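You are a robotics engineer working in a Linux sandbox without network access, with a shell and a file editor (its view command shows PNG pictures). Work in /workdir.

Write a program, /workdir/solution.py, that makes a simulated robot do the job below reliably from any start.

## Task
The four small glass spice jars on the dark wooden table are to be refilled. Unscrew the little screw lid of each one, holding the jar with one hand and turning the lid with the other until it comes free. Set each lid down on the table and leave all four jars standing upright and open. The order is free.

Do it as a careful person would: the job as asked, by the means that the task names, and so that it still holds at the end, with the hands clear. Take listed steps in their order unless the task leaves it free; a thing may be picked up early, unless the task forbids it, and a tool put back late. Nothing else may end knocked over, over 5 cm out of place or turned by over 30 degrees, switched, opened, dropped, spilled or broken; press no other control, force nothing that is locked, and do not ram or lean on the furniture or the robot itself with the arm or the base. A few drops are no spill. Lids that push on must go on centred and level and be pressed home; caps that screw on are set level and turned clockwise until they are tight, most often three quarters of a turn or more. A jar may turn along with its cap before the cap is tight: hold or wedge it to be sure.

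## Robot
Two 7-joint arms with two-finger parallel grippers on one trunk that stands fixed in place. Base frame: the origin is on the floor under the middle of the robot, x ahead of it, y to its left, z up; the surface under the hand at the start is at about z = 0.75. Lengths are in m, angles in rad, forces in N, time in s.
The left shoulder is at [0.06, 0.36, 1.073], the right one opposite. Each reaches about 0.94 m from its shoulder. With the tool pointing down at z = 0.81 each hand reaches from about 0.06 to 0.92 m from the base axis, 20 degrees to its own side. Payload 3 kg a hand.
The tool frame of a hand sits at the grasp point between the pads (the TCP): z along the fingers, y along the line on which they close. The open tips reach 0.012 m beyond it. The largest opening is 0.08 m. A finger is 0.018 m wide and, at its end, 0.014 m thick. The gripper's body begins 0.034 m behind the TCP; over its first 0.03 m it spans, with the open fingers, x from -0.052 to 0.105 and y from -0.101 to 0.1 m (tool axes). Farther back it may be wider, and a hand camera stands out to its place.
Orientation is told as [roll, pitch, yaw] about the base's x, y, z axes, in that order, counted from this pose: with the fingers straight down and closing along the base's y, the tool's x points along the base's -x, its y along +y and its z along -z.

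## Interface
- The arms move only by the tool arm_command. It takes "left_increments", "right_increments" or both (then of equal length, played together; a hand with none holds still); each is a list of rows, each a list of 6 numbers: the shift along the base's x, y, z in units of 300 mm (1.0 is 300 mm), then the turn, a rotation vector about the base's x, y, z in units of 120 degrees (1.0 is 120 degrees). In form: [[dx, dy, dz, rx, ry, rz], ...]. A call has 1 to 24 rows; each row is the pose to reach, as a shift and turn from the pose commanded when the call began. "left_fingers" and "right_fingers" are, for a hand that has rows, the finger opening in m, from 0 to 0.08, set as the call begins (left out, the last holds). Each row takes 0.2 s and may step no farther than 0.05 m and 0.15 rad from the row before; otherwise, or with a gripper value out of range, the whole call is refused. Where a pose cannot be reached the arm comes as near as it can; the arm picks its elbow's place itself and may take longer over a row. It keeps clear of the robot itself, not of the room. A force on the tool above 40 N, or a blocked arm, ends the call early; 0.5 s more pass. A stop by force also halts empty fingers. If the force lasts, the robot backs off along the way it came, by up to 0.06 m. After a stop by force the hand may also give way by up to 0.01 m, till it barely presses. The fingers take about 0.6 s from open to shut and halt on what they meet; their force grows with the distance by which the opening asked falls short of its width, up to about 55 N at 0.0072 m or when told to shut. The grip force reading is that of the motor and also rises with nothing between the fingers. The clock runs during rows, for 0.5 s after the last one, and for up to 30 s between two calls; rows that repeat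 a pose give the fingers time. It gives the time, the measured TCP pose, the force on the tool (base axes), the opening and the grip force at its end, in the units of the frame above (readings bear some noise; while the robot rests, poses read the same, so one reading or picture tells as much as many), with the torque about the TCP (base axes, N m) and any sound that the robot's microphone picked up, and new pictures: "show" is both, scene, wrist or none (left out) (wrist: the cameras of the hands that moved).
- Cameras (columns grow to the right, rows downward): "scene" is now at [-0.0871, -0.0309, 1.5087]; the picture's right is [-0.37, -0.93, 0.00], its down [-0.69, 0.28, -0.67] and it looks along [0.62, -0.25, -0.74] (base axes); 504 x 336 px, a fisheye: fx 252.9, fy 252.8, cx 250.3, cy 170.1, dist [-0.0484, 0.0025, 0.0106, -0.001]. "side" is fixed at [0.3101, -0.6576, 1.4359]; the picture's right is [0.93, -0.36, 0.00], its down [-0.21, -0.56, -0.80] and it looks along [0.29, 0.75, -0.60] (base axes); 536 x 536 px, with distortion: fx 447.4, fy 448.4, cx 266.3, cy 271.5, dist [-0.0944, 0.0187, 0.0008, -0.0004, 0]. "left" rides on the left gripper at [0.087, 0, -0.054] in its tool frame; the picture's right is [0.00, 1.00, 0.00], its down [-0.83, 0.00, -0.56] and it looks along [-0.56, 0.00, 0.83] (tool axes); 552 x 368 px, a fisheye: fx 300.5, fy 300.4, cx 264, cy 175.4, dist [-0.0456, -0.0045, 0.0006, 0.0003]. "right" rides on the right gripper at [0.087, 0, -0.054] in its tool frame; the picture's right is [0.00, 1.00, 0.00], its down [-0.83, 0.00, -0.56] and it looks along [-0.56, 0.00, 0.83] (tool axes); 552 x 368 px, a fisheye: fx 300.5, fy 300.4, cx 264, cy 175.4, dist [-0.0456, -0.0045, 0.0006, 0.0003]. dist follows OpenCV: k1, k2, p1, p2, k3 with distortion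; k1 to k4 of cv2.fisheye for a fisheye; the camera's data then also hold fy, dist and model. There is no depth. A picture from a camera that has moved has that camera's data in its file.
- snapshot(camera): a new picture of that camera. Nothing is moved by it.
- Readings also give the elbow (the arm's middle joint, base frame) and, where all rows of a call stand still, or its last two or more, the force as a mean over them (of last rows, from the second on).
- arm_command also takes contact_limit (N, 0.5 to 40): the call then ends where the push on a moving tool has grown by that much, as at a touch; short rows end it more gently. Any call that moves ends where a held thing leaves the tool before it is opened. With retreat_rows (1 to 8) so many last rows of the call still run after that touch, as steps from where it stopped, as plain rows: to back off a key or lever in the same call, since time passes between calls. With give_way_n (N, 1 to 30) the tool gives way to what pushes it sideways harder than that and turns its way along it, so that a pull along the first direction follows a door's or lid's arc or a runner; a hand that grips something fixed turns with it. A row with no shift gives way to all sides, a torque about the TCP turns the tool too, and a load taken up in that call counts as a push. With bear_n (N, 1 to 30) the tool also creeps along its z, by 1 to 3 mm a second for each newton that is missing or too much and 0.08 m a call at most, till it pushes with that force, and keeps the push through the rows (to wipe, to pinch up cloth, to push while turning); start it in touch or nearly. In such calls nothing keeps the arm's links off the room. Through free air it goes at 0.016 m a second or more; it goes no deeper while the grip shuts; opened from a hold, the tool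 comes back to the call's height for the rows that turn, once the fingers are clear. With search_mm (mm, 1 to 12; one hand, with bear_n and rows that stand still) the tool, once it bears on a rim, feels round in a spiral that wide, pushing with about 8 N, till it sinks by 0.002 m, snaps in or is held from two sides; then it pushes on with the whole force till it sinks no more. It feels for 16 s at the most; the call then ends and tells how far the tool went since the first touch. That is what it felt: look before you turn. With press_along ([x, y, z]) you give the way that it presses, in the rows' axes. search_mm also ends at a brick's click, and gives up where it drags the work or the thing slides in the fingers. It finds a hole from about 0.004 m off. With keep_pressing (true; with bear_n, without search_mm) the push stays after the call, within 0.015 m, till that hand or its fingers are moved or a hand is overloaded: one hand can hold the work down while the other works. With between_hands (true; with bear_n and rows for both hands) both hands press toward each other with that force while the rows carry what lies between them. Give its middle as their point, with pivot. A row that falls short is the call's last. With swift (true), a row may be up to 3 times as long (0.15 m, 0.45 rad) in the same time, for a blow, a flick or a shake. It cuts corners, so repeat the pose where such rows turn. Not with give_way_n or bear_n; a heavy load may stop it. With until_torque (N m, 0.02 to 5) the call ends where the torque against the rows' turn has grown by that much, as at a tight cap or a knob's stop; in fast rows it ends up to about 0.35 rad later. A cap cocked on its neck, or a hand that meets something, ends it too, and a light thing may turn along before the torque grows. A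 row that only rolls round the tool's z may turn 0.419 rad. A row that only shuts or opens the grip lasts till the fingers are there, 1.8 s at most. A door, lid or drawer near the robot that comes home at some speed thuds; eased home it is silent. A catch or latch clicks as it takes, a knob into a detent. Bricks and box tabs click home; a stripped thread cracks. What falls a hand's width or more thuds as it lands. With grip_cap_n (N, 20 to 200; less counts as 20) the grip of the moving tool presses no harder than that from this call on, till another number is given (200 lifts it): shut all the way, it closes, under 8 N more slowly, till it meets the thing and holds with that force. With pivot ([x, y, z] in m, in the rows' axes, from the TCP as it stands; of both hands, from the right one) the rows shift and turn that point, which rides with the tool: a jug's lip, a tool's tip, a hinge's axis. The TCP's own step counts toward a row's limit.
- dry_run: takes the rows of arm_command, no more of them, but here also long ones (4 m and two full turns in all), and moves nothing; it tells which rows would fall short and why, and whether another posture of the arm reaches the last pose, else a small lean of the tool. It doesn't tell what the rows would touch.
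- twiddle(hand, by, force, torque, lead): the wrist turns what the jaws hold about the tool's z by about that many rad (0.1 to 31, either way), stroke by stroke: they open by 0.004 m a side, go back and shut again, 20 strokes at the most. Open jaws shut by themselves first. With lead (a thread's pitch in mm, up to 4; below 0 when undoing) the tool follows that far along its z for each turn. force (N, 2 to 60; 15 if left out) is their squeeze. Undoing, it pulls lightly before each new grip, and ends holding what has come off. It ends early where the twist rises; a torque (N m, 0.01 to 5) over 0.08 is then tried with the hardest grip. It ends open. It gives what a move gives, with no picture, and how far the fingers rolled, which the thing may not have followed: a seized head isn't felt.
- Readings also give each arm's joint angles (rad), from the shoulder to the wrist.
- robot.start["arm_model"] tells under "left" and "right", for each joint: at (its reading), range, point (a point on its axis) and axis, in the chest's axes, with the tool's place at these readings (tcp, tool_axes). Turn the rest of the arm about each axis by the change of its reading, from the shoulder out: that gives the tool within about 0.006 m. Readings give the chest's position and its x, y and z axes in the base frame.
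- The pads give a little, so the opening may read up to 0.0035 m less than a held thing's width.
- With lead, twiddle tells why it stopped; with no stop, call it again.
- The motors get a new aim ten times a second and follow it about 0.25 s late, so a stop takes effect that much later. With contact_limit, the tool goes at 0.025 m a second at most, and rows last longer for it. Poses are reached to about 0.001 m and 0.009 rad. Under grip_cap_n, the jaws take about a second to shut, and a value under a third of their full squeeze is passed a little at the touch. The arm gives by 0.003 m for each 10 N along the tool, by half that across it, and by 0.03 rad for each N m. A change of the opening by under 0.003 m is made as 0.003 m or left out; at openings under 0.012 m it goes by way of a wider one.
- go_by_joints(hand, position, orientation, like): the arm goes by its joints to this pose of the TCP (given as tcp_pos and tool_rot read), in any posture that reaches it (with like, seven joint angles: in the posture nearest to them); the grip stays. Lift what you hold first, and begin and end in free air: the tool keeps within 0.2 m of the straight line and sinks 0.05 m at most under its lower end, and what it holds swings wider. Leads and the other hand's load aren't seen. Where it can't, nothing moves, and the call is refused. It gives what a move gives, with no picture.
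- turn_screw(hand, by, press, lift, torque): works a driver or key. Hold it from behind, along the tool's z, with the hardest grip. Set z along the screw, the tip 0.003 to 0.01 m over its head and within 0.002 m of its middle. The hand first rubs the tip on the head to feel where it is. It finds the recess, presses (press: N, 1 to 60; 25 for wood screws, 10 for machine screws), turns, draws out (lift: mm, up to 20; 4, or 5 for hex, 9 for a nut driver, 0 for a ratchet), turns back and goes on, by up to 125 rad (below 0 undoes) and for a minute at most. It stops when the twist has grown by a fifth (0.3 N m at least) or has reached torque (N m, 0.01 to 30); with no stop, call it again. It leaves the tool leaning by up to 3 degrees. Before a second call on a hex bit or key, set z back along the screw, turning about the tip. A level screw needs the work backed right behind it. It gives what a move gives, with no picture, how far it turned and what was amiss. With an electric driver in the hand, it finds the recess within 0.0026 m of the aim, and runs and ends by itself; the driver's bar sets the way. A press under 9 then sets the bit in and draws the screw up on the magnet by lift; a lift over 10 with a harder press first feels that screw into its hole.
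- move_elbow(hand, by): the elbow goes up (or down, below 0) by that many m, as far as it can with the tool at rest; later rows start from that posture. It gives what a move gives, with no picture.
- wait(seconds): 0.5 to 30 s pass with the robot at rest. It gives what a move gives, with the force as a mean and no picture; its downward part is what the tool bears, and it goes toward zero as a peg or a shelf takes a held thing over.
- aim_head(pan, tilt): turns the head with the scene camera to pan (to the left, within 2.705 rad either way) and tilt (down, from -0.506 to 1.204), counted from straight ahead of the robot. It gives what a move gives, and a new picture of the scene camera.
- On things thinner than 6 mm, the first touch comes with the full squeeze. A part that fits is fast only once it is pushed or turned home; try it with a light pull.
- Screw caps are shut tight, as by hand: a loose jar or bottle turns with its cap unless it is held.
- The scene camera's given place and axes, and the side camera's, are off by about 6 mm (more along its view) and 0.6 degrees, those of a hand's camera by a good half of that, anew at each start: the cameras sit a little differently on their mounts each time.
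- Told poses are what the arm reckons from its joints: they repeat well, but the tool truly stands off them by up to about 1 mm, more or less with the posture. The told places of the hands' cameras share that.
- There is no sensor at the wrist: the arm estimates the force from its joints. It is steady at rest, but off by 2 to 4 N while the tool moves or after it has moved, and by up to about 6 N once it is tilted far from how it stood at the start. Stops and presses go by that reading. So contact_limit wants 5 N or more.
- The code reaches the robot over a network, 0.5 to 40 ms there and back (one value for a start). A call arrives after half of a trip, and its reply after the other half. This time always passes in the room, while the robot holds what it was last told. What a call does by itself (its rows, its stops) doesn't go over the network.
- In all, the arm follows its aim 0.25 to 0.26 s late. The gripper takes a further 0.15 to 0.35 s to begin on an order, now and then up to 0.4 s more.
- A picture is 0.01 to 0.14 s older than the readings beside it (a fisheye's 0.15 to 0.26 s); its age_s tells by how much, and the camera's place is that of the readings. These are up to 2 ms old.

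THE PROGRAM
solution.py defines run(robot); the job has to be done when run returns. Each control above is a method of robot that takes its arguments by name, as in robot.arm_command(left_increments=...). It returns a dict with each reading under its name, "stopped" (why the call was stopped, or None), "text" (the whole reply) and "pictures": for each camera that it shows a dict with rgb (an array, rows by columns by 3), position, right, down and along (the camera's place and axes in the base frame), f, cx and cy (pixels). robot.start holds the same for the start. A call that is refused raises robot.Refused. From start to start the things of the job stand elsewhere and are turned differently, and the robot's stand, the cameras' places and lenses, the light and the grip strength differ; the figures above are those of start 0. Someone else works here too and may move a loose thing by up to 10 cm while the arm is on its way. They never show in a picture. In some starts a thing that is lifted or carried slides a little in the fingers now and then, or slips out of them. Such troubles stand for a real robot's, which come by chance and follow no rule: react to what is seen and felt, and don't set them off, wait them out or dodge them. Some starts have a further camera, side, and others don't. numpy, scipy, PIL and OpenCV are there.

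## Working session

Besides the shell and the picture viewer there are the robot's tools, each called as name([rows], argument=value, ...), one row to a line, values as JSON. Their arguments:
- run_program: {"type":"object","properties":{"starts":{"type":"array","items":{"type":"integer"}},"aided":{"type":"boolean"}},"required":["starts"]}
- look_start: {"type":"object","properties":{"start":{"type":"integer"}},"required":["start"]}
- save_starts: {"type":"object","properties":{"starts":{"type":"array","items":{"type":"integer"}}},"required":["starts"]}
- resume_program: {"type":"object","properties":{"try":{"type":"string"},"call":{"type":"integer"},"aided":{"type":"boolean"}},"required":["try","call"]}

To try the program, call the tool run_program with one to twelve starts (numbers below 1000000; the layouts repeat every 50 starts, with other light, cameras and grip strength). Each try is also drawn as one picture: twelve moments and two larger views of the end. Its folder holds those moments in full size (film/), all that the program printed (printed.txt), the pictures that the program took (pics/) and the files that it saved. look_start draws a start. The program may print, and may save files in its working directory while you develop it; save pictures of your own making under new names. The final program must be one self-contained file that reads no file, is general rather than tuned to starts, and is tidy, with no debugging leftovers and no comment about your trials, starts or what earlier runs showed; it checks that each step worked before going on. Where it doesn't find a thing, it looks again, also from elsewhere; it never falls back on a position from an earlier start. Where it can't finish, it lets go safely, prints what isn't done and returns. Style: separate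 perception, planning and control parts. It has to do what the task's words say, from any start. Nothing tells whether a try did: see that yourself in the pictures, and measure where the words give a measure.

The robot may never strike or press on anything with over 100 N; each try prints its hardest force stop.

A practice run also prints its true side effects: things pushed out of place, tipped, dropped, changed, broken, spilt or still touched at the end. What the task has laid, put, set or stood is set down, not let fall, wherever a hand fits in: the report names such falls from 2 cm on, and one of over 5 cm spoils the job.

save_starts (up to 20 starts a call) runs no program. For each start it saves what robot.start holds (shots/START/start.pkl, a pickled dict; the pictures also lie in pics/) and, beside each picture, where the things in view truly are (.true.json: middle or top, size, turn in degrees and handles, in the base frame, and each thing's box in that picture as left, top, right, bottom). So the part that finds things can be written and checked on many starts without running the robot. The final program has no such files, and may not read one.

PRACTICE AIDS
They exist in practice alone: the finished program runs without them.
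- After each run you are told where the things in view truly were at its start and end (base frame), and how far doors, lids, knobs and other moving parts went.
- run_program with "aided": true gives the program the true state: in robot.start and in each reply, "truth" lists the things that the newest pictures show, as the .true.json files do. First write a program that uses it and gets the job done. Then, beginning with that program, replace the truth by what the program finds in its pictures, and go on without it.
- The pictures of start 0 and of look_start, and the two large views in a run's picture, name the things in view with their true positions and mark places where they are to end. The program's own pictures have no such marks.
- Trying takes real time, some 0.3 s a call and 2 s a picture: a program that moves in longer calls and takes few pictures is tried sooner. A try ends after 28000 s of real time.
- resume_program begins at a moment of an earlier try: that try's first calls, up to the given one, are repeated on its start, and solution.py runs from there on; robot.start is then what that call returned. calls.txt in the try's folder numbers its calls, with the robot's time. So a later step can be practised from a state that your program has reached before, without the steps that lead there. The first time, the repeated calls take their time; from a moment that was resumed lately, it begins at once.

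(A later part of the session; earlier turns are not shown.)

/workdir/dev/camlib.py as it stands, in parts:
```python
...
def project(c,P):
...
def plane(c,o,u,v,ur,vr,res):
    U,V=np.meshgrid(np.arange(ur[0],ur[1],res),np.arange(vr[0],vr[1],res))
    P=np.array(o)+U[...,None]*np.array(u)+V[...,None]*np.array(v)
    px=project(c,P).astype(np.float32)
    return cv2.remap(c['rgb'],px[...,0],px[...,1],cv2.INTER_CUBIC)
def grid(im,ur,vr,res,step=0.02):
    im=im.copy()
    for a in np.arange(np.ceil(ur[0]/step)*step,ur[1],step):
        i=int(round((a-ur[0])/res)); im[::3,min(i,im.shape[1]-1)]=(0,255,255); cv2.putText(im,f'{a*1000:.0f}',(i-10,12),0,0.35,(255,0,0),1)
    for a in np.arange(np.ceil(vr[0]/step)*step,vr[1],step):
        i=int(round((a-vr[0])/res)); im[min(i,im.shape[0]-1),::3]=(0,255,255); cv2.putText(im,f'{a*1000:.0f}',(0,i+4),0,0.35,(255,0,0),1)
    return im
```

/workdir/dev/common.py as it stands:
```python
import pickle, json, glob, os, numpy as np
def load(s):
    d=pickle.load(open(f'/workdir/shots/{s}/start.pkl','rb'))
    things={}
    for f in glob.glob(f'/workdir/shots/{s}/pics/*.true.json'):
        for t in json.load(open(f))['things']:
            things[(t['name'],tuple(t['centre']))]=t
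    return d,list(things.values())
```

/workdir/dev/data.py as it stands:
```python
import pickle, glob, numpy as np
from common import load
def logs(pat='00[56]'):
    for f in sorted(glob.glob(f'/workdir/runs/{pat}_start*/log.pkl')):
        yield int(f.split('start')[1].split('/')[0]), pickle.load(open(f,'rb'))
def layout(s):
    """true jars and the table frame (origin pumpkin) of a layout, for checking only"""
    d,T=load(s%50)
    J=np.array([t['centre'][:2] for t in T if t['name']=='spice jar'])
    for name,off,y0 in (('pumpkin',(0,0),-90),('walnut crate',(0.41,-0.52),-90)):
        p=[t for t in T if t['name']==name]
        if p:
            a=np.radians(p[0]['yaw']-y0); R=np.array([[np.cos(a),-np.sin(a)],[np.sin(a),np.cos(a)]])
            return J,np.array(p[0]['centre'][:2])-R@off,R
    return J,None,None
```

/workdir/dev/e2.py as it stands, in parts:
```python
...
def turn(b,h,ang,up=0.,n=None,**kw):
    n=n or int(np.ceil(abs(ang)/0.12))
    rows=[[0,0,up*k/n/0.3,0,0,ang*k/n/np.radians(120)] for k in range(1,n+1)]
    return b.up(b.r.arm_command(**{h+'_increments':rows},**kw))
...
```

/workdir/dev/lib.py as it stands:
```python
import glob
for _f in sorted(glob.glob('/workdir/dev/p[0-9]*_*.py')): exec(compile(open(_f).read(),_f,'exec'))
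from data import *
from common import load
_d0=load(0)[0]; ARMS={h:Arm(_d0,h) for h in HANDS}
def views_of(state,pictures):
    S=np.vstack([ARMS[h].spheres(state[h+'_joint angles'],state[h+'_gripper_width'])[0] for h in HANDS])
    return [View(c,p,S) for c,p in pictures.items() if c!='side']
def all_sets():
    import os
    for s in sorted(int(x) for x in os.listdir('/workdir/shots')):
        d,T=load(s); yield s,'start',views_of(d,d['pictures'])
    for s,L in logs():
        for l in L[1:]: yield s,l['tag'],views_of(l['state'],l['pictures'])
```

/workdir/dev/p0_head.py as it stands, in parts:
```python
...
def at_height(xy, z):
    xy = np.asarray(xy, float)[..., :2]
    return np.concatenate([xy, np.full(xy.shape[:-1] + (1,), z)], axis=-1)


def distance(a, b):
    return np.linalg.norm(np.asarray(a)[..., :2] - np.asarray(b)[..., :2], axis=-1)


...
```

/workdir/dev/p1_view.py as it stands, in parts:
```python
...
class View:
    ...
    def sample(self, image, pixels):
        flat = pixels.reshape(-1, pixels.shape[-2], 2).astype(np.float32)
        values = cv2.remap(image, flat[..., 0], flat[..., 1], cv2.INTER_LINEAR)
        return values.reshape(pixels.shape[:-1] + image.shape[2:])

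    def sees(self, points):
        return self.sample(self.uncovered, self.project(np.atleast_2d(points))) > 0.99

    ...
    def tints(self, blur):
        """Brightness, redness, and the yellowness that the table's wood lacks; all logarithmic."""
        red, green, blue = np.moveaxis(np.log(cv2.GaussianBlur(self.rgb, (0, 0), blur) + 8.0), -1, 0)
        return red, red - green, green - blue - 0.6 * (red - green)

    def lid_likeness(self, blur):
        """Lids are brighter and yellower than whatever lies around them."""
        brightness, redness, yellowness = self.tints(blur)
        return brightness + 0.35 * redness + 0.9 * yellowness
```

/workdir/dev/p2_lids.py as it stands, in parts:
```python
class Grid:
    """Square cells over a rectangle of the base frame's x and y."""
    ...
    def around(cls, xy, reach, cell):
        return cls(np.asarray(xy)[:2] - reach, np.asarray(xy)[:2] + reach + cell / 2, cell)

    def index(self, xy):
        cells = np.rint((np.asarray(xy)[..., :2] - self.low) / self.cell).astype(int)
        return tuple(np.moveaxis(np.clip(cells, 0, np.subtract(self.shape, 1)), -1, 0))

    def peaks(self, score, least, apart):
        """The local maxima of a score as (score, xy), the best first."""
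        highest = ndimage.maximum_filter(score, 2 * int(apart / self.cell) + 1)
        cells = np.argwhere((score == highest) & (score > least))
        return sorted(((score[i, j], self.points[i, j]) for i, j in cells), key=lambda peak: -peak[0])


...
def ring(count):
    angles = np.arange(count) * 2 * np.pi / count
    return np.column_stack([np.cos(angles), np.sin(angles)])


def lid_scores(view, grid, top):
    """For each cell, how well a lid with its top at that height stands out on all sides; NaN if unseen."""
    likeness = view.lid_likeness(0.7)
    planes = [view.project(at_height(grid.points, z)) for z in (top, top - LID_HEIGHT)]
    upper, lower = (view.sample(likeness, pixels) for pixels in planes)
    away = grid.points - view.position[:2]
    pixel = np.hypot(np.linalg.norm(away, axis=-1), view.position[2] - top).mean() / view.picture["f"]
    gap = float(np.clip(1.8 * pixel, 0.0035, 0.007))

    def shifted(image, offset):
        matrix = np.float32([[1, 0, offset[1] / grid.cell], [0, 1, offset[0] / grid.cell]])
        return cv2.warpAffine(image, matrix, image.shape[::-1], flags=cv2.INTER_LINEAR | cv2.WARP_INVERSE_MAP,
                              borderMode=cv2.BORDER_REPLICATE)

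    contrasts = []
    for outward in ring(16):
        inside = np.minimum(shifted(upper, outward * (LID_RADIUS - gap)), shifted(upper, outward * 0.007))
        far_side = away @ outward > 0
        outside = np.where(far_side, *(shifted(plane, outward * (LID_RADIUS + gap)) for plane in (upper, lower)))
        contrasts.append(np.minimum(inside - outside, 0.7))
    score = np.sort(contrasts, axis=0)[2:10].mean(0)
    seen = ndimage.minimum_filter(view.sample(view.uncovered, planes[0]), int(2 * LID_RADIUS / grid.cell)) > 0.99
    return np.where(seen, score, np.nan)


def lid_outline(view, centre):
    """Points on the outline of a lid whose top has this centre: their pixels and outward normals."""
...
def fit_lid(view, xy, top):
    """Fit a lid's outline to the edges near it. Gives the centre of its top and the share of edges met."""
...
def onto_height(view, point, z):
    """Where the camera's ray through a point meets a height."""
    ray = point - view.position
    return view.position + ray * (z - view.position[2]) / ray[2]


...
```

View /workdir/dev/t.png

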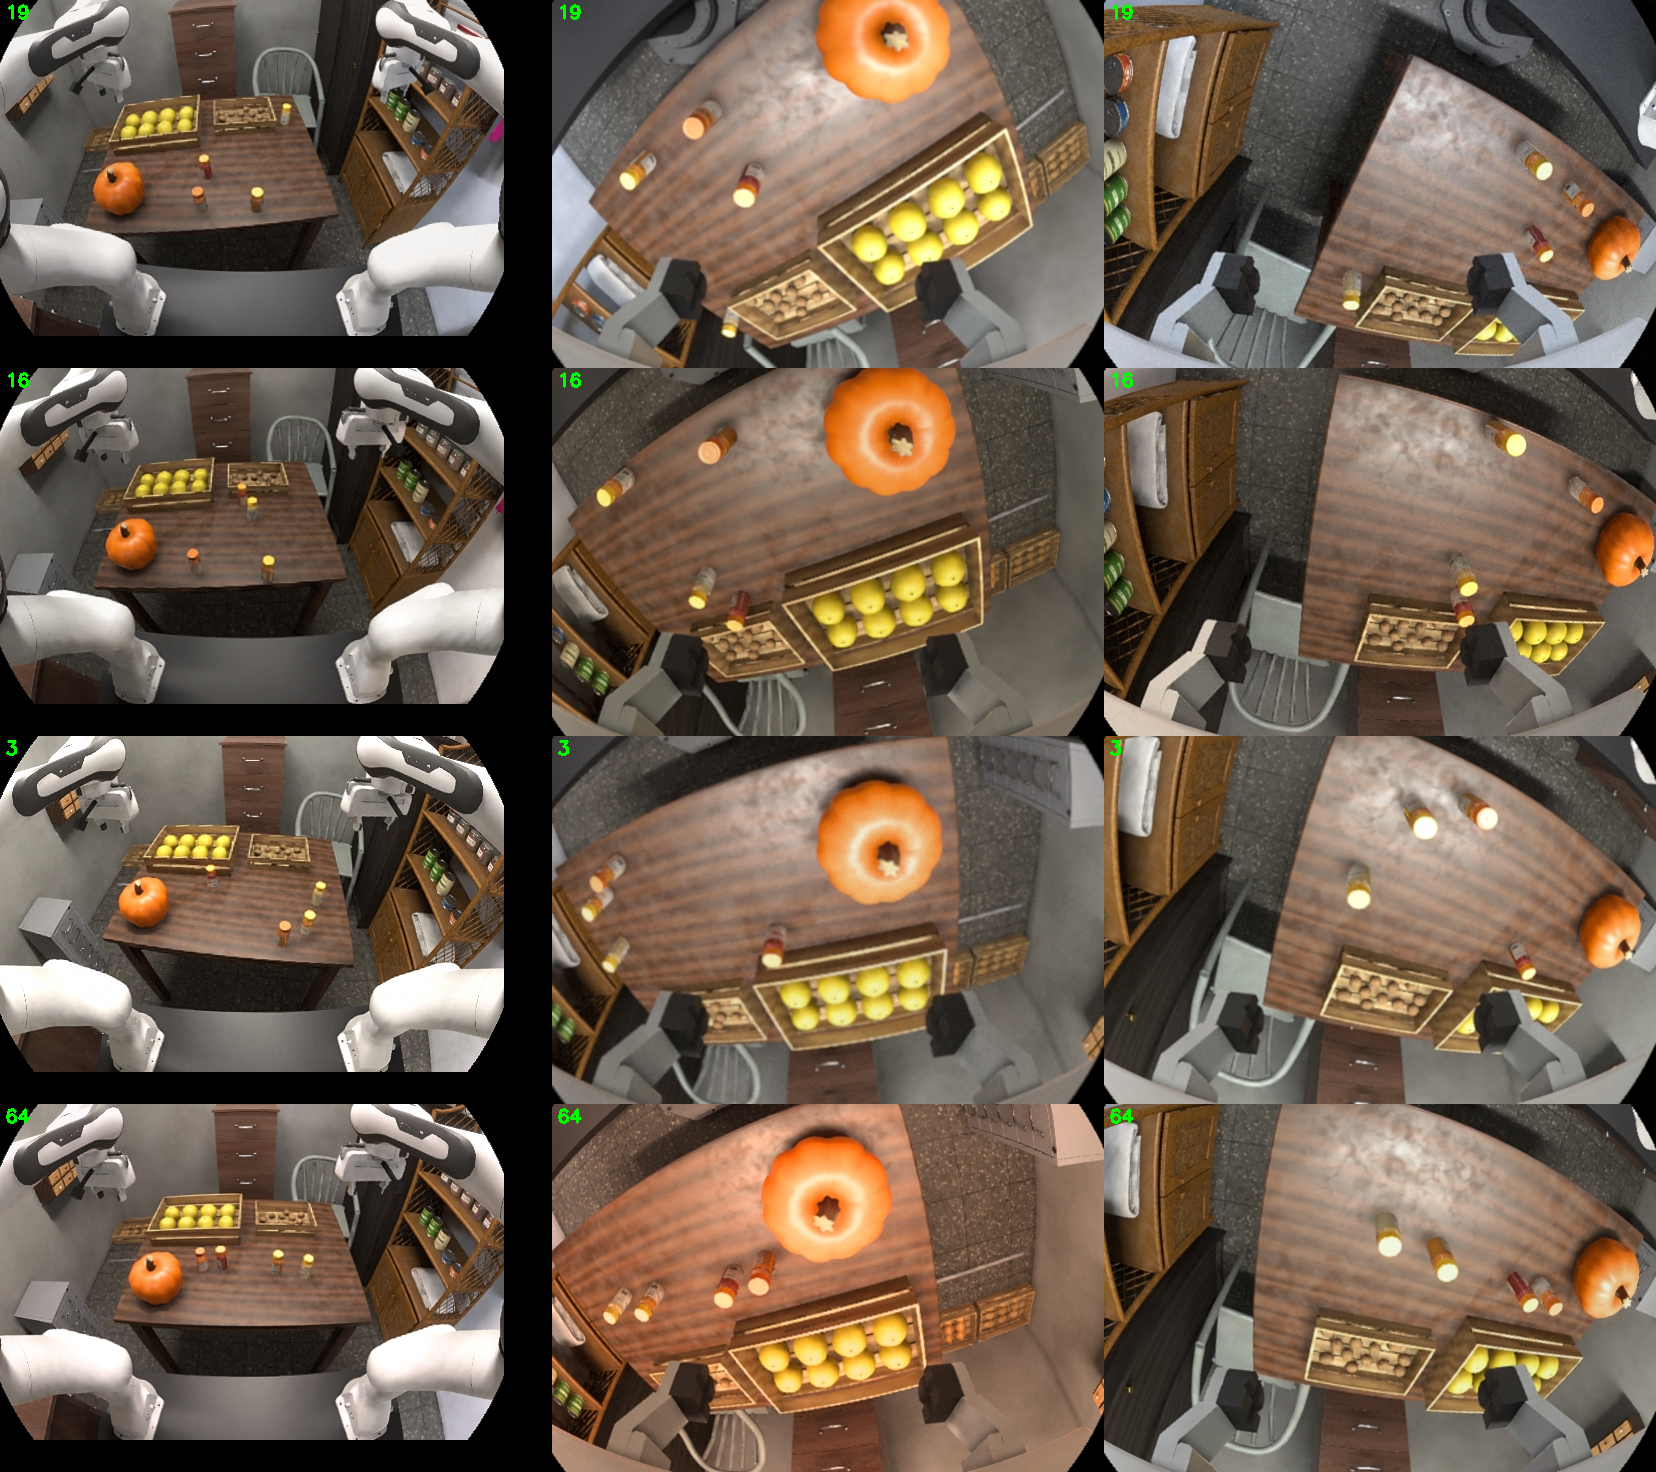

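```bash
cd /workdir/dev; cat > t_m.py <<'E'
from lib import *
G=Grid((0.1,-0.75),(1.25,0.9),0.005)
for s,L in logs():
    V=views_of(L[1]['state'],L[1]['pictures']); J,o,R=layout(s); P=(G.points-o)@R
    edge=np.minimum.reduce([P[...,0]+0.155,0.64-P[...,0],P[...,1]+0.8,0.18-P[...,1]])
    out=[]
    for v in V:
        px=v.project(at_height(G.points,TABLE_Z)); seen=v.sample(v.uncovered,px)>0.99
        T=np.stack([v.sample(t,px) for t in v.tints(0.8)],-1)
        mid=seen&(np.abs(G.points-[0.56,0.03])<[0.15,0.22]).all(-1); m=np.median(T[mid],0)
        fl=seen&(edge<-0.05)&(edge>-0.09)&(P[...,0]<0.3)
        inn=seen&(edge>0.01)&(edge<0.04)&(P[...,0]<0.3)
        px=v.project(at_height(G.points,TABLE_Z+0.07)); Tp=np.stack([v.sample(t,px) for t in v.tints(0.8)],-1)
        pk=(distance(G.points,o)<0.09)
        f=lambda A:' '.join('%5.2f'%x for x in A)
        print('%3d %5s'%(s,v.camera),'wood',f(m),'| floor',f(np.median(T[fl],0)-m),'| rim10',f(np.percentile(T[inn],10,0)-m),'| pump10',f(np.percentile(Tp[pk],10,0)-m),'50',f(np.median(Tp[pk],0)-m))
E
python3 t_m.py
```

```text
 19 scene wood  4.84  0.24  0.02 | floor -0.87 -0.17  0.03 | rim10 -0.23 -0.09 -0.02 | pump10  0.09  0.28  0.21 50  0.50  0.42  0.57
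 19 right wood  5.08  0.15  0.00 | floor -0.69 -0.14  0.02 | rim10 -0.40 -0.08 -0.02 | pump10  0.14  0.08  0.18 50  0.41  0.42  0.52
 19  left wood  5.07  0.23  0.03 | floor -0.33 -0.21 -0.02 | rim10 -0.22 -0.08 -0.03 | pump10 -5.07 -0.23 -0.03 50  0.50  0.10  0.25
 34 scene wood  4.86  0.20  0.05 | floor -0.80 -0.16  0.04 | rim10 -0.29 -0.07 -0.02 | pump10  0.27  0.18  0.25 50  0.67  0.39  0.57
 34 right wood  5.12  0.21  0.02 | floor -0.87 -0.15  0.03 | rim10 -0.40 -0.11 -0.01 | pump10  0.34  0.00  0.25 50  0.44  0.22  0.48
 34  left wood  5.05  0.23  0.04 | floor -0.34 -0.20  0.01 | rim10 -0.18 -0.11 -0.03 | pump10  0.46 -0.15  0.13 50  0.52  0.08  0.29
  0 scene wood  4.76  0.20  0.04 | floor -0.74 -0.17  0.04 | rim10 -0.17 -0.08 -0.02 | pump10  0.27  0.20  0.23 50  0.71  0.40  0.62
  0 right wood  5.17  0.20  0.05 | floor -0.89 -0.13  0.04 | rim10 -0.31 -0.09 -0.02 | pump10  0.05 -0.01  0.24 50  0.39  0.39  0.73
  0  left wood  5.02  0.19  0.05 | floor -0.35 -0.19  0.01 | rim10 -0.24 -0.10 -0.03 | pump10  0.45 -0.11  0.14 50  0.55  0.11  0.33
 10 scene wood  4.72  0.15  0.02 | floor -0.85 -0.16  0.05 | rim10 -0.29 -0.08 -0.02 | pump10  0.13  0.20  0.23 50  0.58  0.41  0.62
 10 right wood  5.03  0.19  0.01 | floor -0.71 -0.14  0.04 | rim10 -0.41 -0.09 -0.02 | pump10  0.02  0.05  0.17 50  0.40  0.43  0.72
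 10  left wood  5.11  0.23  0.02 | floor -0.37 -0.18  0.03 | rim10 -0.26 -0.06 -0.02 | pump10 -0.68 -0.23  0.06 50  0.46  0.02  0.28
 13 scene wood  4.35  0.26  0.07 | floor -1.06 -0.18  0.03 | rim10 -0.42 -0.11 -0.03 | pump10  0.28  0.23  0.18 50  0.68  0.39  0.58
 13 right wood  4.96  0.22  0.05 | floor -0.62 -0.15  0.04 | rim10 -0.47 -0.06 -0.01 | pump10  0.10  0.13  0.17 50  0.51  0.46  0.84
 13  left wood  4.88  0.25  0.06 | floor -0.34 -0.19  0.04 | rim10 -0.27 -0.09 -0.02 | pump10  0.41 -0.02  0.10 50  0.61  0.22  0.33
 15 scene wood  4.85  0.25  0.03 | floor -0.72 -0.17  0.03 | rim10 -0.23 -0.08 -0.02 | pump10  0.17  0.14  0.20 50  0.62  0.38  0.57
 15 right wood  5.05  0.20  0.05 | floor -0.70 -0.13  0.04 | rim10 -0.37 -0.08 -0.02 | pump10  0.15 -0.03  0.14 50  0.42  0.25  0.35
 15  left wood  5.08  0.30  0.03 | floor -0.24 -0.20  0.01 | rim10 -0.21 -0.09 -0.03 | pump10  0.17 -0.23  0.09 50  0.49 -0.03  0.21
 16 scene wood  4.74  0.23  0.04 | floor -0.82 -0.13  0.04 | rim10 -0.30 -0.05 -0.02 | pump10  0.19  0.28  0.24 50  0.66  0.43  0.68
 16 right wood  5.01  0.19  0.03 | floor -0.69 -0.13  0.04 | rim10 -0.48 -0.09 -0.01 | pump10  0.21  0.19  0.23 50  0.52  0.44  0.70
 16  left wood  4.87  0.27  0.07 | floor -0.37 -0.18  0.02 | rim10 -0.22 -0.10 -0.02 | pump10  0.45  0.00  0.10 50  0.65  0.24  0.35
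 22 scene wood  4.86  0.24  0.06 | floor -0.86 -0.17  0.03 | rim10 -0.28 -0.08 -0.02 | pump10  0.22  0.16  0.20 50  0.63  0.36  0.50
 22 right wood  5.18  0.26  0.04 | floor -0.62 -0.15  0.02 | rim10 -0.46 -0.09 -0.02 | pump10  0.21 -0.04  0.21 50  0.39  0.22  0.46
 22  left wood  5.05  0.24  0.07 | floor -0.43 -0.19  0.01 | rim10 -0.32 -0.09 -0.02 | pump10  0.45 -0.15  0.11 50  0.52  0.09  0.26
 26 scene wood  4.83  0.24  0.09 | floor -0.84 -0.15  0.04 | rim10 -0.33 -0.08 -0.02 | pump10  0.11  0.16  0.20 50  0.62  0.37  0.61
 26 right wood  5.05  0.20  0.08 | floor -0.55 -0.15  0.03 | rim10 -0.34 -0.07 -0.01 | pump10  0.26  0.01  0.14 50  0.47  0.23  0.33
 26  left wood  4.81  0.27  0.07 | floor -0.45 -0.18  0.03 | rim10 -0.43 -0.13 -0.03 | pump10  0.39 -0.08  0.07 50  0.56  0.19  0.29
 27 scene wood  4.94  0.27  0.06 | floor -0.75 -0.17  0.02 | rim10 -0.29 -0.09 -0.02 | pump10  0.21  0.10  0.21 50  0.61  0.35  0.51
 27 right wood  5.22  0.23  0.05 | floor -0.66 -0.13  0.02 | rim10 -0.41 -0.07 -0.01 | pump10  0.17 -0.11  0.22 50  0.34  0.21  0.51
 27  left wood  5.00  0.26  0.07 | floor -0.38 -0.19  0.02 | rim10 -0.36 -0.10 -0.03 | pump10  0.49 -0.12  0.11 50  0.57  0.11  0.26
  3 scene wood  5.01  0.25  0.04 | floor -0.70 -0.17  0.03 | rim10 -0.23 -0.08 -0.02 | pump10  0.31  0.02  0.22 50  0.56  0.25  0.47
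  3 right wood  5.15  0.17  0.04 | floor -0.56 -0.14  0.03 | rim10 -0.31 -0.07 -0.02 | pump10  0.13 -0.02  0.15 50  0.40  0.30  0.43
  3  left wood  5.01  0.25  0.03 | floor -0.45 -0.18  0.02 | rim10 -0.25 -0.12 -0.03 | pump10  0.42 -0.12  0.10 50  0.50  0.08  0.23
 61 scene wood  4.94  0.25  0.04 | floor -0.85 -0.16  0.03 | rim10 -0.26 -0.08 -0.02 | pump10  0.26  0.11  0.30 50  0.62  0.35  0.65
 61 right wood  4.80  0.20  0.03 | floor -0.65 -0.15  0.03 | rim10 -0.42 -0.08 -0.01 | pump10  0.09  0.23  0.21 50  0.52  0.47  0.77
 61  left wood  4.99  0.21  0.04 | floor -0.43 -0.19  0.02 | rim10 -0.26 -0.12 -0.02 | pump10  0.49 -0.05  0.12 50  0.58  0.18  0.32
 64 scene wood  4.99  0.27  0.02 | floor -0.76 -0.15  0.03 | rim10 -0.24 -0.07 -0.01 | pump10  0.18  0.06  0.18 50  0.57  0.31  0.44
 64 right wood  5.12  0.20  0.05 | floor -0.63 -0.15  0.02 | rim10 -0.37 -0.09 -0.02 | pump10  0.21 -0.07  0.13 50  0.36  0.16  0.26
 64  left wood  5.24  0.42  0.06 | floor -0.38 -0.17  0.01 | rim10 -0.28 -0.12 -0.03 | pump10  0.32 -0.29  0.11 50  0.33 -0.07  0.22
 88 scene wood  5.01  0.23  0.04 | floor -0.81 -0.17  0.03 | rim10 -0.37 -0.09 -0.02 | pump10  0.19  0.05  0.26 50  0.55  0.35  0.56
 88 right wood  5.02  0.19  0.06 | floor -0.65 -0.14  0.03 | rim10 -0.50 -0.08 -0.02 | pump10  0.17  0.07  0.16 50  0.48  0.41  0.64
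 88  left wood  5.08  0.22  0.04 | floor -0.38 -0.19  0.02 | rim10 -0.27 -0.06 -0.02 | pump10 -0.07 -0.21  0.11 50  0.49  0.06  0.32
```

```bash
cd /workdir/dev; cat > p3_table.py <<'E'
class Table:
    """The table's outline and the fixed things on it: the crates, and the tall pumpkin."""

    IN_FRONT = np.array([0.56, 0.03])

    def __init__(self, views):
        self.grid = Grid((0.1, -0.75), (1.25, 0.9), 0.005)
        self.from_edge = self._outline(views)
        self.pumpkin = self._pumpkin(next(view for view in views if view.camera == "scene"))
        self.from_crates = self._crates(views)

    def _tints_from_above(self, view, z):
        """The tints on a level plane, counted from those of the wood, and what is seen of the plane."""
        pixels = view.project(at_height(self.grid.points, z))
        seen = view.sample(view.uncovered, pixels) > 0.99
        middle = seen & (np.abs(self.grid.points - self.IN_FRONT) < [0.15, 0.22]).all(-1)
        tints = [ndimage.gaussian_filter(view.sample(tint, pixels), 0.8) for tint in view.tints(0.8)]
        return [tint - np.median(tint[middle if middle.any() else seen]) for tint in tints] + [seen]

    def _outline(self, views):
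        """Fit a rectangle to the wood. Gives each cell's distance inward from its edges."""
        votes, voters = 0.0, 1e-6
        for view in views:
            brightness, redness, _, seen = self._tints_from_above(view, TABLE_Z)
            votes = votes + seen * np.clip((redness + 0.2 * brightness + 0.17) / 0.06, -1, 1)
            voters = voters + seen
        wood = votes / voters

        def edge(offsets, band):
            bins = np.rint(offsets[band] / self.grid.cell).astype(int)
            values, bins = wood[band][bins >= 0], bins[bins >= 0]
            profile = np.bincount(bins, values) / np.maximum(np.bincount(bins), 20)
            step = -ndimage.gaussian_filter1d(profile, 2.0, order=1)
            first = np.argmax((step > 0.6 * step.max()) & (step == ndimage.maximum_filter1d(step, 9)))
            return step[first], first * self.grid.cell

        fits = []
        for angle in np.radians(np.arange(-25, 25.1, 0.5)):
            ahead, aside = np.moveaxis((self.grid.points - self.IN_FRONT) @ turn(2, angle)[:2, :2], -1, 0)
            (a, front), (_, back) = (edge(sign * ahead, np.abs(aside) < 0.25) for sign in (-1, 1))
            (b, right), (c, left) = (edge(sign * aside, np.abs(ahead - 0.05) < 0.16) for sign in (-1, 1))
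            fits.append((a + b + c, np.minimum.reduce([ahead + front, back - ahead, aside + right, left - aside])))
        return max(fits, key=lambda fit: fit[0])[1]

    def _pumpkin(self, scene):
        """The pumpkin as an upright cylinder (x, y, radius, top), from its outline at half its height."""
        _, redness, yellowness, seen = self._tints_from_above(scene, TABLE_Z + 0.075)
        orange = np.minimum(redness, yellowness).clip(0, 0.3) * (seen & (self.from_edge > -0.03))
        orange = ndimage.gaussian_filter(orange, 0.04 / self.grid.cell)
        from_core = distance(self.grid.points, self.grid.points.reshape(-1, 2)[orange.argmax()])
        coloured = ndimage.binary_closing((yellowness > 0.13) & (from_core < 0.17), iterations=2)
        depth = ndimage.distance_transform_edt(ndimage.binary_fill_holes(coloured)) * self.grid.cell
        if orange.max() < 0.1 or depth.max() < 0.06:
            return np.empty((0, 4))
        return np.array([[*self.grid.points[depth > 0.7 * depth.max()].mean(0), depth.max() + 0.005, PUMPKIN_TOP]])

    def _crates(self, views):
        """Each cell's distance from the broad patches where no view shows bare wood."""
        taken = self.from_edge > 0.01
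        for view in views:
            _, redness, yellowness, seen = self._tints_from_above(view, TABLE_Z)
            bare = seen & (yellowness < 0.085) & (yellowness > -0.12) & (redness < 0.3) & (redness > -0.17)
            taken &= ~ndimage.binary_opening(bare, iterations=2)
        for x, y, radius, _ in self.pumpkin:
            taken &= distance(self.grid.points, [x, y]) > radius + 0.01
        disc = np.hypot(*np.mgrid[-8:9, -8:9]) <= 8.3
        broad = ndimage.binary_dilation(ndimage.binary_opening(taken, disc), iterations=4) & taken
        if not broad.any():
            return np.ones(self.grid.shape)
        return ndimage.distance_transform_edt(~broad) * self.grid.cell

    def may_carry(self, xy, from_edge=0.0, from_things=0.005):
        """Whether places lie on the bare table, so far from its edges and from the fixed things."""
        cells = self.grid.index(xy)
        free = (self.from_edge[cells] > from_edge) & (self.from_crates[cells] > from_things)
        for x, y, radius, _ in self.pumpkin:
            free &= distance(xy, [x, y]) > radius + from_things
        return free


E
python3 t_table.py
```

```text
19 edge [0.008, 0.023, -0.003] pump [ 0.007 -0.004] 0.113 crate miss 0.021 [(0.55, 6), (0.53, 7), (0.46, 39), (0.44, 3), (0.43, 8), (0.24, 124)] 0.3 0.1
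34 edge [0.01, 0.03, -0.001] pump [-0.006 -0.013] 0.111 crate miss 0.011 [(0.53, 1), (0.45, 6), (0.45, 16), (0.44, 16), (0.24, 126), (0.23, 327)] 0.3 0.1
0 edge [0.011, 0.016, 0.008] pump [-0.002 -0.004] 0.112 crate miss 0.018 [(0.54, 2), (0.52, 26), (0.51, 2), (0.37, 9), (0.23, 399), (0.22, 143)] 0.3 0.1
10 edge [0.006, 0.013, 0.007] pump [-0.005  0.01 ] 0.112 crate miss 0.018 [(0.51, 4), (0.51, 2), (0.44, 6), (0.4, 4), (0.25, 141), (0.21, 325)] 0.3 0.1
13 edge [0.008, 0.02, -0.006] pump [-0.004 -0.012] 0.112 crate miss 0.014 [(0.55, 2), (0.54, 8), (0.53, 4), (0.52, 1), (0.23, 328), (0.22, 85)] 0.3 0.1
15 edge [0.005, 0.02, 0.005] pump [0.002 0.005] 0.111 crate miss 0.021 [(0.46, 1), (0.39, 3), (0.35, 7), (0.33, 29), (0.3, 295), (0.29, 178)] 0.3 0.1
16 edge [0.002, 0.023, 0.007] pump [0.012 0.005] 0.115 crate miss 0.02 [(0.55, 7), (0.54, 4), (0.54, 7), (0.53, 14), (0.25, 89), (0.21, 325)] 0.3 0.1
22 edge [0.0, 0.023, 0.002] pump [-0.001 -0.005] 0.112 crate miss 0.01 [(0.53, 1), (0.49, 5), (0.37, 5), (0.36, 3), (0.26, 273), (0.25, 152)] 0.3 0.1
26 edge [0.0, 0.018, 0.002] pump [-0.    0.01] 0.11 crate miss 0.028 [(0.51, 5), (0.48, 4), (0.4, 5), (0.38, 4), (0.27, 95), (0.23, 217)] 0.3 0.1
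27 edge [0.002, 0.014, 0.006] pump [-0.004 -0.001] 0.11 crate miss 0.018 [(0.47, 7), (0.46, 3), (0.35, 14), (0.33, 15), (0.25, 65), (0.23, 98)] 0.3 0.1
3 edge [0.011, 0.021, 0.004] pump [-0.021 -0.014] 0.108 crate miss 0.018 [(0.51, 3), (0.42, 2), (0.38, 6), (0.33, 4), (0.26, 92), (0.25, 71)] 0.3 0.1
61 edge [0.008, 0.014, 0.001] pump [-0.008  0.004] 0.11 crate miss 0.015 [(0.55, 0), (0.55, 1), (0.52, 8), (0.5, 9), (0.23, 136), (0.23, 223)] 0.3 0.1
64 edge [0.005, 0.018, 0.004] pump [-0.008  0.003] 0.111 crate miss 0.363 [(0.41, 0), (0.39, 2), (0.31, 26), (0.3, 34), (0.25, 340), (0.23, 201)] 0.3 0.1
88 edge [0.003, 0.02, -0.001] pump [-0.01  -0.012] 0.111 crate miss 0.007 [(0.54, 2), (0.54, 3), (0.5, 2), (0.42, 1), (0.27, 277), (0.24, 147)] 0.3 0.1
```

View /workdir/dev/t.png

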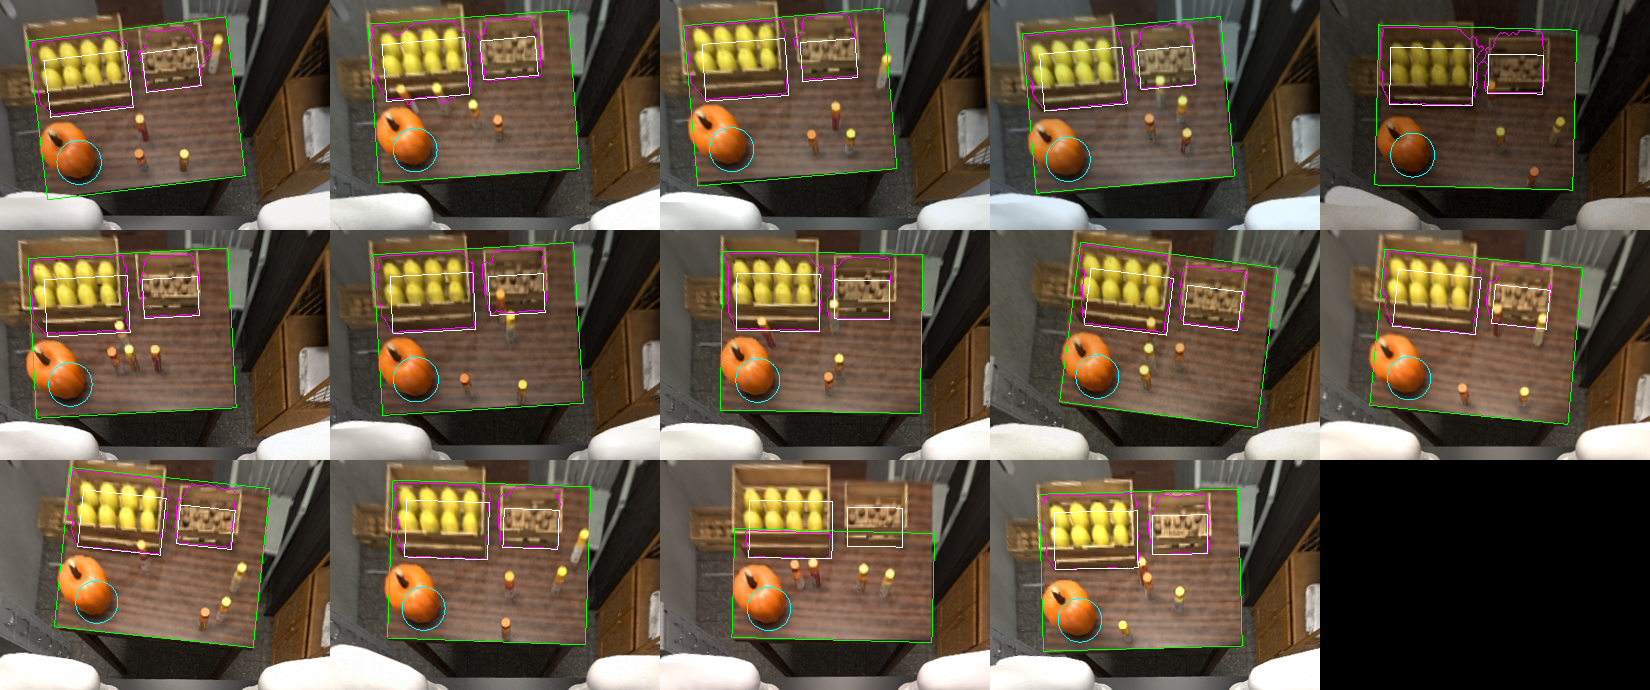

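```bash
cd /workdir/dev; python3 - <<'E'
s=open('p3_table.py').read()
s=s.replace('''"""Fit a rectangle to the wood. Gives each cell's distance inward from its edges."""''','''"""Fit the front and side edges of the wood. Gives each cell's distance inward from them."""''')
s=s.replace("(a, front), (_, back) = (edge(sign * ahead, np.abs(aside) < 0.25) for sign in (-1, 1))","a, front = edge(-ahead, np.abs(aside) < 0.25)")
s=s.replace("[ahead + front, back - ahead, aside + right, left - aside]","[ahead + front, aside + right, left - aside]")
open('p3_table.py','w').write(s)
E
cat > t_fit.py <<'E'
from lib import *
import time
rows=[]
for s,L in logs():
    J,o,R=layout(s); T=Table(views_of(L[1]['state'],L[1]['pictures']))
    for l in L[1:]:
        for v in views_of(l['state'],l['pictures']):
            g=Grid(*WORK_AREA,0.003); sc=np.nan_to_num(lid_scores(v,g,JAR_TOP),nan=-1)
            seen=[sc[g.index(j)]>-1 for j in J]
            sc[~T.may_carry(g.points,0,0.0)]=-1
            hit=set()
            for score,p in g.peaks(sc,0.1,0.015)[:10]:
                c,sup=fit_lid(v,p,JAR_TOP); q=onto_height(v,c,JAR_TOP); d=distance(J,q); rng=np.linalg.norm(c-v.position)
                ang=np.linalg.norm(v.project(at_height(J[d.argmin()],JAR_TOP))-v.project(c))/v.picture['f']*rng
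                rows.append((s,l['tag'],v.camera,score,sup,c[2]-JAR_TOP,d.min(),ang,rng,(v.position[2]-JAR_TOP)/rng))
                if ang<0.02: hit.add(d.argmin())
            for k in range(4):
                if seen[k] and k not in hit:
                    rng=np.linalg.norm(at_height(J[k],JAR_TOP)-v.position); print('miss',s,l['tag'],v.camera,J[k],'rng %.2f sin %.2f'%(rng,(v.position[2]-JAR_TOP)/rng), T.may_carry(J[k],0,0))
pickle.dump(rows,open('fit.pkl','wb'))
for tag,cams in (('park',('scene',)),('park',HANDS),('cal',HANDS)):
    A=np.array([r[3:] for r in rows if r[1]==tag and r[2] in cams]); t=A[:,4]<0.02
    print(tag,cams,t.sum(),(~t).sum())
    for n,m in (('true',t),('false',~t)):
        for p in (0,5,50,95,100): print('  ',n,p,np.percentile(A[m],p,axis=0).round(3))
E
time python3 t_fit.py
```

```text
miss 19 park scene [ 0.886 -0.165] rng 1.18 sin 0.55 True
miss 19 park right [ 0.886 -0.165] rng 0.72 sin 0.60 True
miss 34 park left [0.62  0.165] rng 0.56 sin 0.77 True
miss 34 cal right [0.62  0.165] rng 0.27 sin 0.60 True
miss 34 cal right [0.687 0.481] rng 0.55 sin 0.29 True
miss 34 cal right [0.693 0.324] rng 0.42 sin 0.38 True
miss 0 park scene [0.609 0.015] rng 0.95 sin 0.69 True
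miss 0 park scene [ 0.82  -0.206] rng 1.13 sin 0.58 True
miss 0 park right [ 0.82  -0.206] rng 0.64 sin 0.67 True
miss 10 park scene [0.564 0.078] rng 0.92 sin 0.71 True
miss 10 park scene [ 0.644 -0.067] rng 0.98 sin 0.67 True
miss 10 park scene [0.732 0.031] rng 1.04 sin 0.63 True
miss 10 park left [0.732 0.031] rng 0.67 sin 0.64 True
miss 10 cal left [ 0.644 -0.067] rng 0.25 sin 0.63 True
miss 10 cal left [0.732 0.031] rng 0.24 sin 0.68 True
miss 13 park scene [0.721 0.046] rng 1.04 sin 0.63 True
miss 13 park scene [ 0.557 -0.261] rng 0.95 sin 0.69 True
miss 15 park right [0.545 0.21 ] rng 0.71 sin 0.61 True
miss 15 cal left [0.545 0.21 ] rng 0.23 sin 0.70 True
miss 15 cal right [0.545 0.21 ] rng 0.25 sin 0.65 True
miss 15 cal right [0.545 0.21 ] rng 0.25 sin 0.64 True
miss 16 park scene [0.417 0.193] rng 0.85 sin 0.77 True
miss 16 park scene [0.779 0.035] rng 1.08 sin 0.60 True
miss 16 park scene [ 0.687 -0.01 ] rng 1.01 sin 0.65 True
miss 22 park right [0.743 0.027] rng 0.68 sin 0.64 True
miss 22 park left [0.507 0.004] rng 0.60 sin 0.72 True
miss 22 park left [0.743 0.027] rng 0.68 sin 0.63 True
miss 26 park right [0.46  0.099] rng 0.61 sin 0.71 True
miss 26 park right [0.553 0.079] rng 0.62 sin 0.69 True
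miss 27 park right [ 0.368 -0.115] rng 0.48 sin 0.90 True
miss 27 park left [0.728 0.004] rng 0.68 sin 0.63 True
miss 27 park left [ 0.685 -0.196] rng 0.79 sin 0.54 True
miss 3 park right [ 0.468 -0.2  ] rng 0.46 sin 0.93 True
miss 3 cal left [ 0.468 -0.2  ] rng 0.25 sin 0.65 True
miss 3 cal right [ 0.468 -0.2  ] rng 0.24 sin 0.67 True
miss 61 park scene [0.366 0.01 ] rng 0.79 sin 0.83 True
miss 61 park scene [ 0.753 -0.332] rng 1.11 sin 0.59 True
miss 61 cal left [ 0.753 -0.332] rng 0.45 sin 0.35 True
miss 64 park right [ 0.593 -0.113] rng 0.53 sin 0.81 True
miss 64 park right [ 0.57  -0.226] rng 0.49 sin 0.88 True
miss 64 park left [ 0.593 -0.113] rng 0.70 sin 0.61 True
miss 88 park scene [ 0.501 -0.044] rng 0.88 sin 0.75 True
miss 88 park left [ 0.501 -0.044] rng 0.63 sin 0.69 True
park ('scene',) 106 34
   true 0 [ 0.447  0.548 -0.006  0.001  0.     0.791  0.59 ]
   true 5 [ 0.56   0.887 -0.004  0.003  0.002  0.792  0.635]
   true 50 [ 0.7    1.    -0.     0.009  0.008  0.877  0.746]
   true 95 [0.7   1.    0.003 0.014 0.012 1.03  0.827]
   true 100 [0.7   1.    0.01  0.023 0.016 1.11  0.827]
   false 0 [ 0.255  0.286 -0.002  0.036  0.026  0.848  0.547]
   false 5 [ 0.263  0.286 -0.001  0.044  0.032  0.867  0.572]
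   false 50 [ 0.349  0.405 -0.     0.137  0.132  1.042  0.628]
   false 95 [0.511 0.643 0.    0.429 0.425 1.145 0.755]
   false 100 [5.630e-01 7.140e-01 1.000e-03 4.380e-01 4.380e-01 1.195e+00 7.710e-01]
park ('left', 'right') 101 179
   true 0 [ 0.242  0.214 -0.034  0.     0.     0.452  0.483]
   true 5 [ 0.294  0.381 -0.017  0.001  0.001  0.494  0.535]
   true 50 [ 0.488  0.976 -0.002  0.007  0.005  0.61   0.707]
   true 95 [0.7   1.    0.005 0.028 0.017 0.808 0.871]
   true 100 [0.7   1.    0.013 0.037 0.02  0.896 0.952]
   false 0 [ 0.129  0.119 -0.03   0.028  0.02   0.435  0.407]
   false 5 [ 0.175  0.212 -0.002  0.033  0.023  0.553  0.476]
   false 50 [0.276 0.405 0.    0.159 0.141 0.744 0.58 ]
   false 95 [0.487 0.598 0.002 0.352 0.315 0.902 0.78 ]
   false 100 [0.6   0.69  0.014 0.686 0.799 1.06  0.99 ]
cal ('left', 'right') 314 487
   true 0 [ 0.134  0.095 -0.027  0.001  0.     0.168  0.309]
   true 5 [ 0.35   0.31  -0.012  0.001  0.001  0.181  0.368]
   true 50 [ 0.686  0.952 -0.003  0.004  0.004  0.195  0.825]
   true 95 [0.7   1.    0.006 0.032 0.016 0.437 0.882]
   true 100 [0.7   1.    0.018 0.047 0.02  0.517 0.957]
   false 0 [ 0.101  0.    -0.036  0.032  0.02   0.178  0.241]
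   false 5 [ 0.12   0.095 -0.013  0.061  0.03   0.24   0.29 ]
   false 50 [0.208 0.31  0.    0.171 0.15  0.374 0.431]
   false 95 [0.38  0.524 0.009 0.333 0.332 0.552 0.669]
   false 100 [0.66  0.762 0.027 0.597 0.654 0.667 0.904]
real	0m21.783s
user	0m23.618s
sys	0m0.880s
```

```bash
cd /workdir/dev; python3 - <<'E'
s=open('p2_lids.py').read()
s=s.replace("contrasts.append(np.minimum(inside - outside, 0.7))","contrasts.append(np.tanh(inside - outside))")
open('p2_lids.py','w').write(s)
E
cat > t_crop.py <<'E'
from lib import *
import sys
ims=[]; n=0
for s,L in logs():
    J,o,R=layout(s)
    for l in L[1:]:
        for v in views_of(l['state'],l['pictures']):
            for j in J:
                c0=at_height(j,JAR_TOP); rng=np.linalg.norm(c0-v.position)
                if l['tag']!=sys.argv[1] or (l['tag']=='cal' and rng>0.3) or not v.sees(c0+np.c_[ring(8)*0.025,np.zeros(8)]).all(): continue
                g=Grid.around(j,0.07,0.0015); sc=np.nan_to_num(lid_scores(v,g,JAR_TOP),nan=-1)
                P=g.peaks(np.where(distance(g.points,j)<0.04,sc,-1),0.0,0.012)
                if not P: P=[(0,j)]
                c,sup=fit_lid(v,P[0][1],JAR_TOP); q=onto_height(v,c,JAR_TOP); n+=1
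                if sup>0.8 and distance(q,j)<0.012: continue
                px=v.project(c0); r=int(0.045*v.picture['f']/rng)+1; k=75/r
                M=np.float32([[k,0,75-k*px[0]],[0,k,75-k*px[1]]])
                im=cv2.warpAffine(v.rgb,M,(150,150)).astype(np.uint8)
                for p in lid_outline(v,c)[1]: cv2.circle(im,tuple(np.rint(M@np.r_[p,1]).astype(int).tolist()),1,(0,0,255),-1)
                cv2.putText(im,'%d %.2f %.2f %d'%(s,P[0][0],sup,1000*distance(q,j)),(2,12),0,0.45,(0,255,0),1); ims.append(im)
print(n,len(ims)); ims=ims[:60]
while len(ims)%10: ims.append(ims[0]*0)
cv2.imwrite('t.png',np.vstack([np.hstack(ims[i:i+10]) for i in range(0,len(ims),10)])[...,::-1])
E
python3 t_crop.py cal
```

```text
141 21
```

View /workdir/dev/t.png

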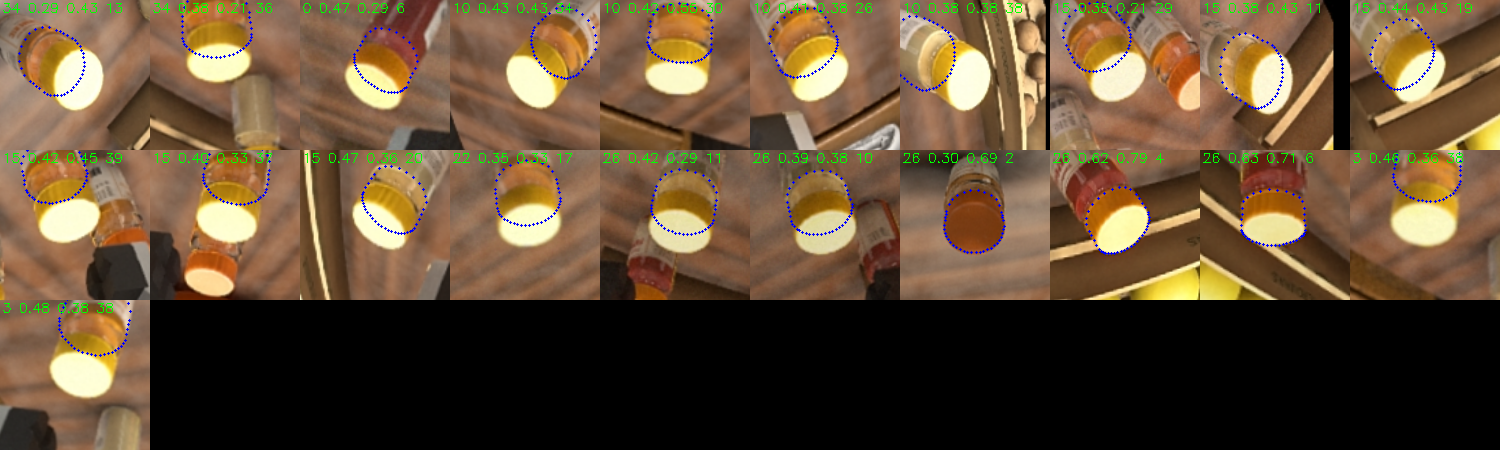

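```bash
cd /workdir/dev; python3 - <<'E'
s=open('p1_view.py').read()
s=s.replace('''    def lid_likeness(self, blur):
        """Lids are brighter and yellower than whatever lies around them."""
        brightness, redness, yellowness = self.tints(blur)
        return brightness + 0.35 * redness + 0.9 * yellowness
''','''    def lid_likeness(self, blur, colour_cap=np.inf):
        """Lids are brighter and yellower than whatever lies around them."""
        brightness, redness, yellowness = self.tints(blur)
        return brightness + np.minimum(0.35 * redness + 0.9 * yellowness, colour_cap)
''')
open('p1_view.py','w').write(s)
s=open('p2_lids.py').read()
s=s.replace('''    likeness = view.lid_likeness(0.7)
    planes = [view.project(at_height(grid.points, z)) for z in (top, top - LID_HEIGHT)]
    upper, lower = (view.sample(likeness, pixels) for pixels in planes)
''','''    planes = [view.project(at_height(grid.points, z)) for z in (top, top - LID_HEIGHT)]
    upper = view.sample(view.lid_likeness(0.7, colour_cap=0.6), planes[0])
    lower = view.sample(view.lid_likeness(0.7), planes[1])
''')
s=s.replace('''        inside = np.minimum(shifted(upper, outward * (LID_RADIUS - gap)), shifted(upper, outward * 0.007))
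        far_side = away @ outward > 0
        outside = np.where(far_side, *(shifted(plane, outward * (LID_RADIUS + gap)) for plane in (upper, lower)))
        contrasts.append(np.tanh(inside - outside))
''','''        inner, outer = outward * (LID_RADIUS - gap), outward * (LID_RADIUS + gap)
        top_edge = np.minimum(shifted(upper, inner), shifted(upper, 0.4 * inner)) - shifted(upper, outer)
        bottom_edge = shifted(lower, inner) - shifted(lower, outer)
        contrasts.append(np.tanh(np.where(away @ outward > 0, top_edge, bottom_edge)))
''')
open('p2_lids.py','w').write(s)
E
python3 t_crop.py cal; cp t.png t1.png;  python3 t_crop.py park; python3 -c "
import cv2,numpy as np
cv2.imwrite('t.png',np.vstack([cv2.imread('t1.png'),cv2.imread('t.png')]))"; python3 t_fit.py
```

```text
141 7
162 27
park ('scene',) 57 83
   true 0 [ 0.326  0.452 -0.006  0.001  0.     0.792  0.552]
   true 5 [ 0.43   0.786 -0.004  0.003  0.002  0.813  0.592]
   true 50 [0.575 1.    0.    0.01  0.008 0.936 0.699]
   true 95 [0.695 1.    0.004 0.017 0.012 1.107 0.805]
   true 100 [0.761 1.    0.01  0.023 0.017 1.187 0.827]
   false 0 [ 0.124  0.286 -0.002  0.034  0.026  0.834  0.497]
   false 5 [ 0.133  0.288 -0.001  0.066  0.051  0.969  0.536]
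   false 50 [0.177 0.524 0.    0.237 0.217 1.088 0.601]
   false 95 [3.000e-01 7.140e-01 1.000e-03 4.880e-01 4.740e-01 1.222e+00 6.750e-01]
   false 100 [3.380e-01 8.100e-01 1.000e-03 5.940e-01 5.850e-01 1.317e+00 7.840e-01]
park ('left', 'right') 128 143
   true 0 [ 0.156  0.214 -0.035  0.     0.     0.452  0.493]
   true 5 [ 0.215  0.413 -0.016  0.001  0.001  0.487  0.534]
   true 50 [ 0.454  1.    -0.001  0.006  0.005  0.628  0.686]
   true 95 [0.624 1.    0.006 0.028 0.018 0.807 0.887]
   true 100 [0.708 1.    0.047 0.035 0.02  0.878 0.952]
   false 0 [ 0.103  0.167 -0.011  0.027  0.022  0.43   0.396]
   false 5 [ 0.115  0.238 -0.004  0.041  0.028  0.461  0.428]
   false 50 [0.158 0.429 0.    0.23  0.205 0.694 0.618]
   false 95 [0.24  0.69  0.008 0.535 0.467 1.006 0.934]
   false 100 [0.316 0.786 0.03  0.652 0.717 1.088 1.003]
cal ('left', 'right') 244 296
   true 0 [ 0.104  0.214 -0.027  0.001  0.     0.168  0.267]
   true 5 [ 0.14   0.361 -0.012  0.001  0.001  0.182  0.358]
   true 50 [ 0.509  0.929 -0.003  0.006  0.004  0.248  0.647]
   true 95 [0.766 1.    0.005 0.038 0.018 0.45  0.88 ]
   true 100 [0.881 1.    0.018 0.058 0.02  0.601 0.957]
   false 0 [ 0.1    0.095 -0.035  0.024  0.021  0.178  0.224]
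   false 5 [ 0.102  0.214 -0.017  0.057  0.031  0.234  0.296]
   false 50 [ 0.127  0.381 -0.     0.173  0.158  0.357  0.449]
   false 95 [0.218 0.595 0.014 0.348 0.352 0.54  0.685]
   false 100 [0.365 0.762 0.026 0.46  0.488 0.716 0.904]
```

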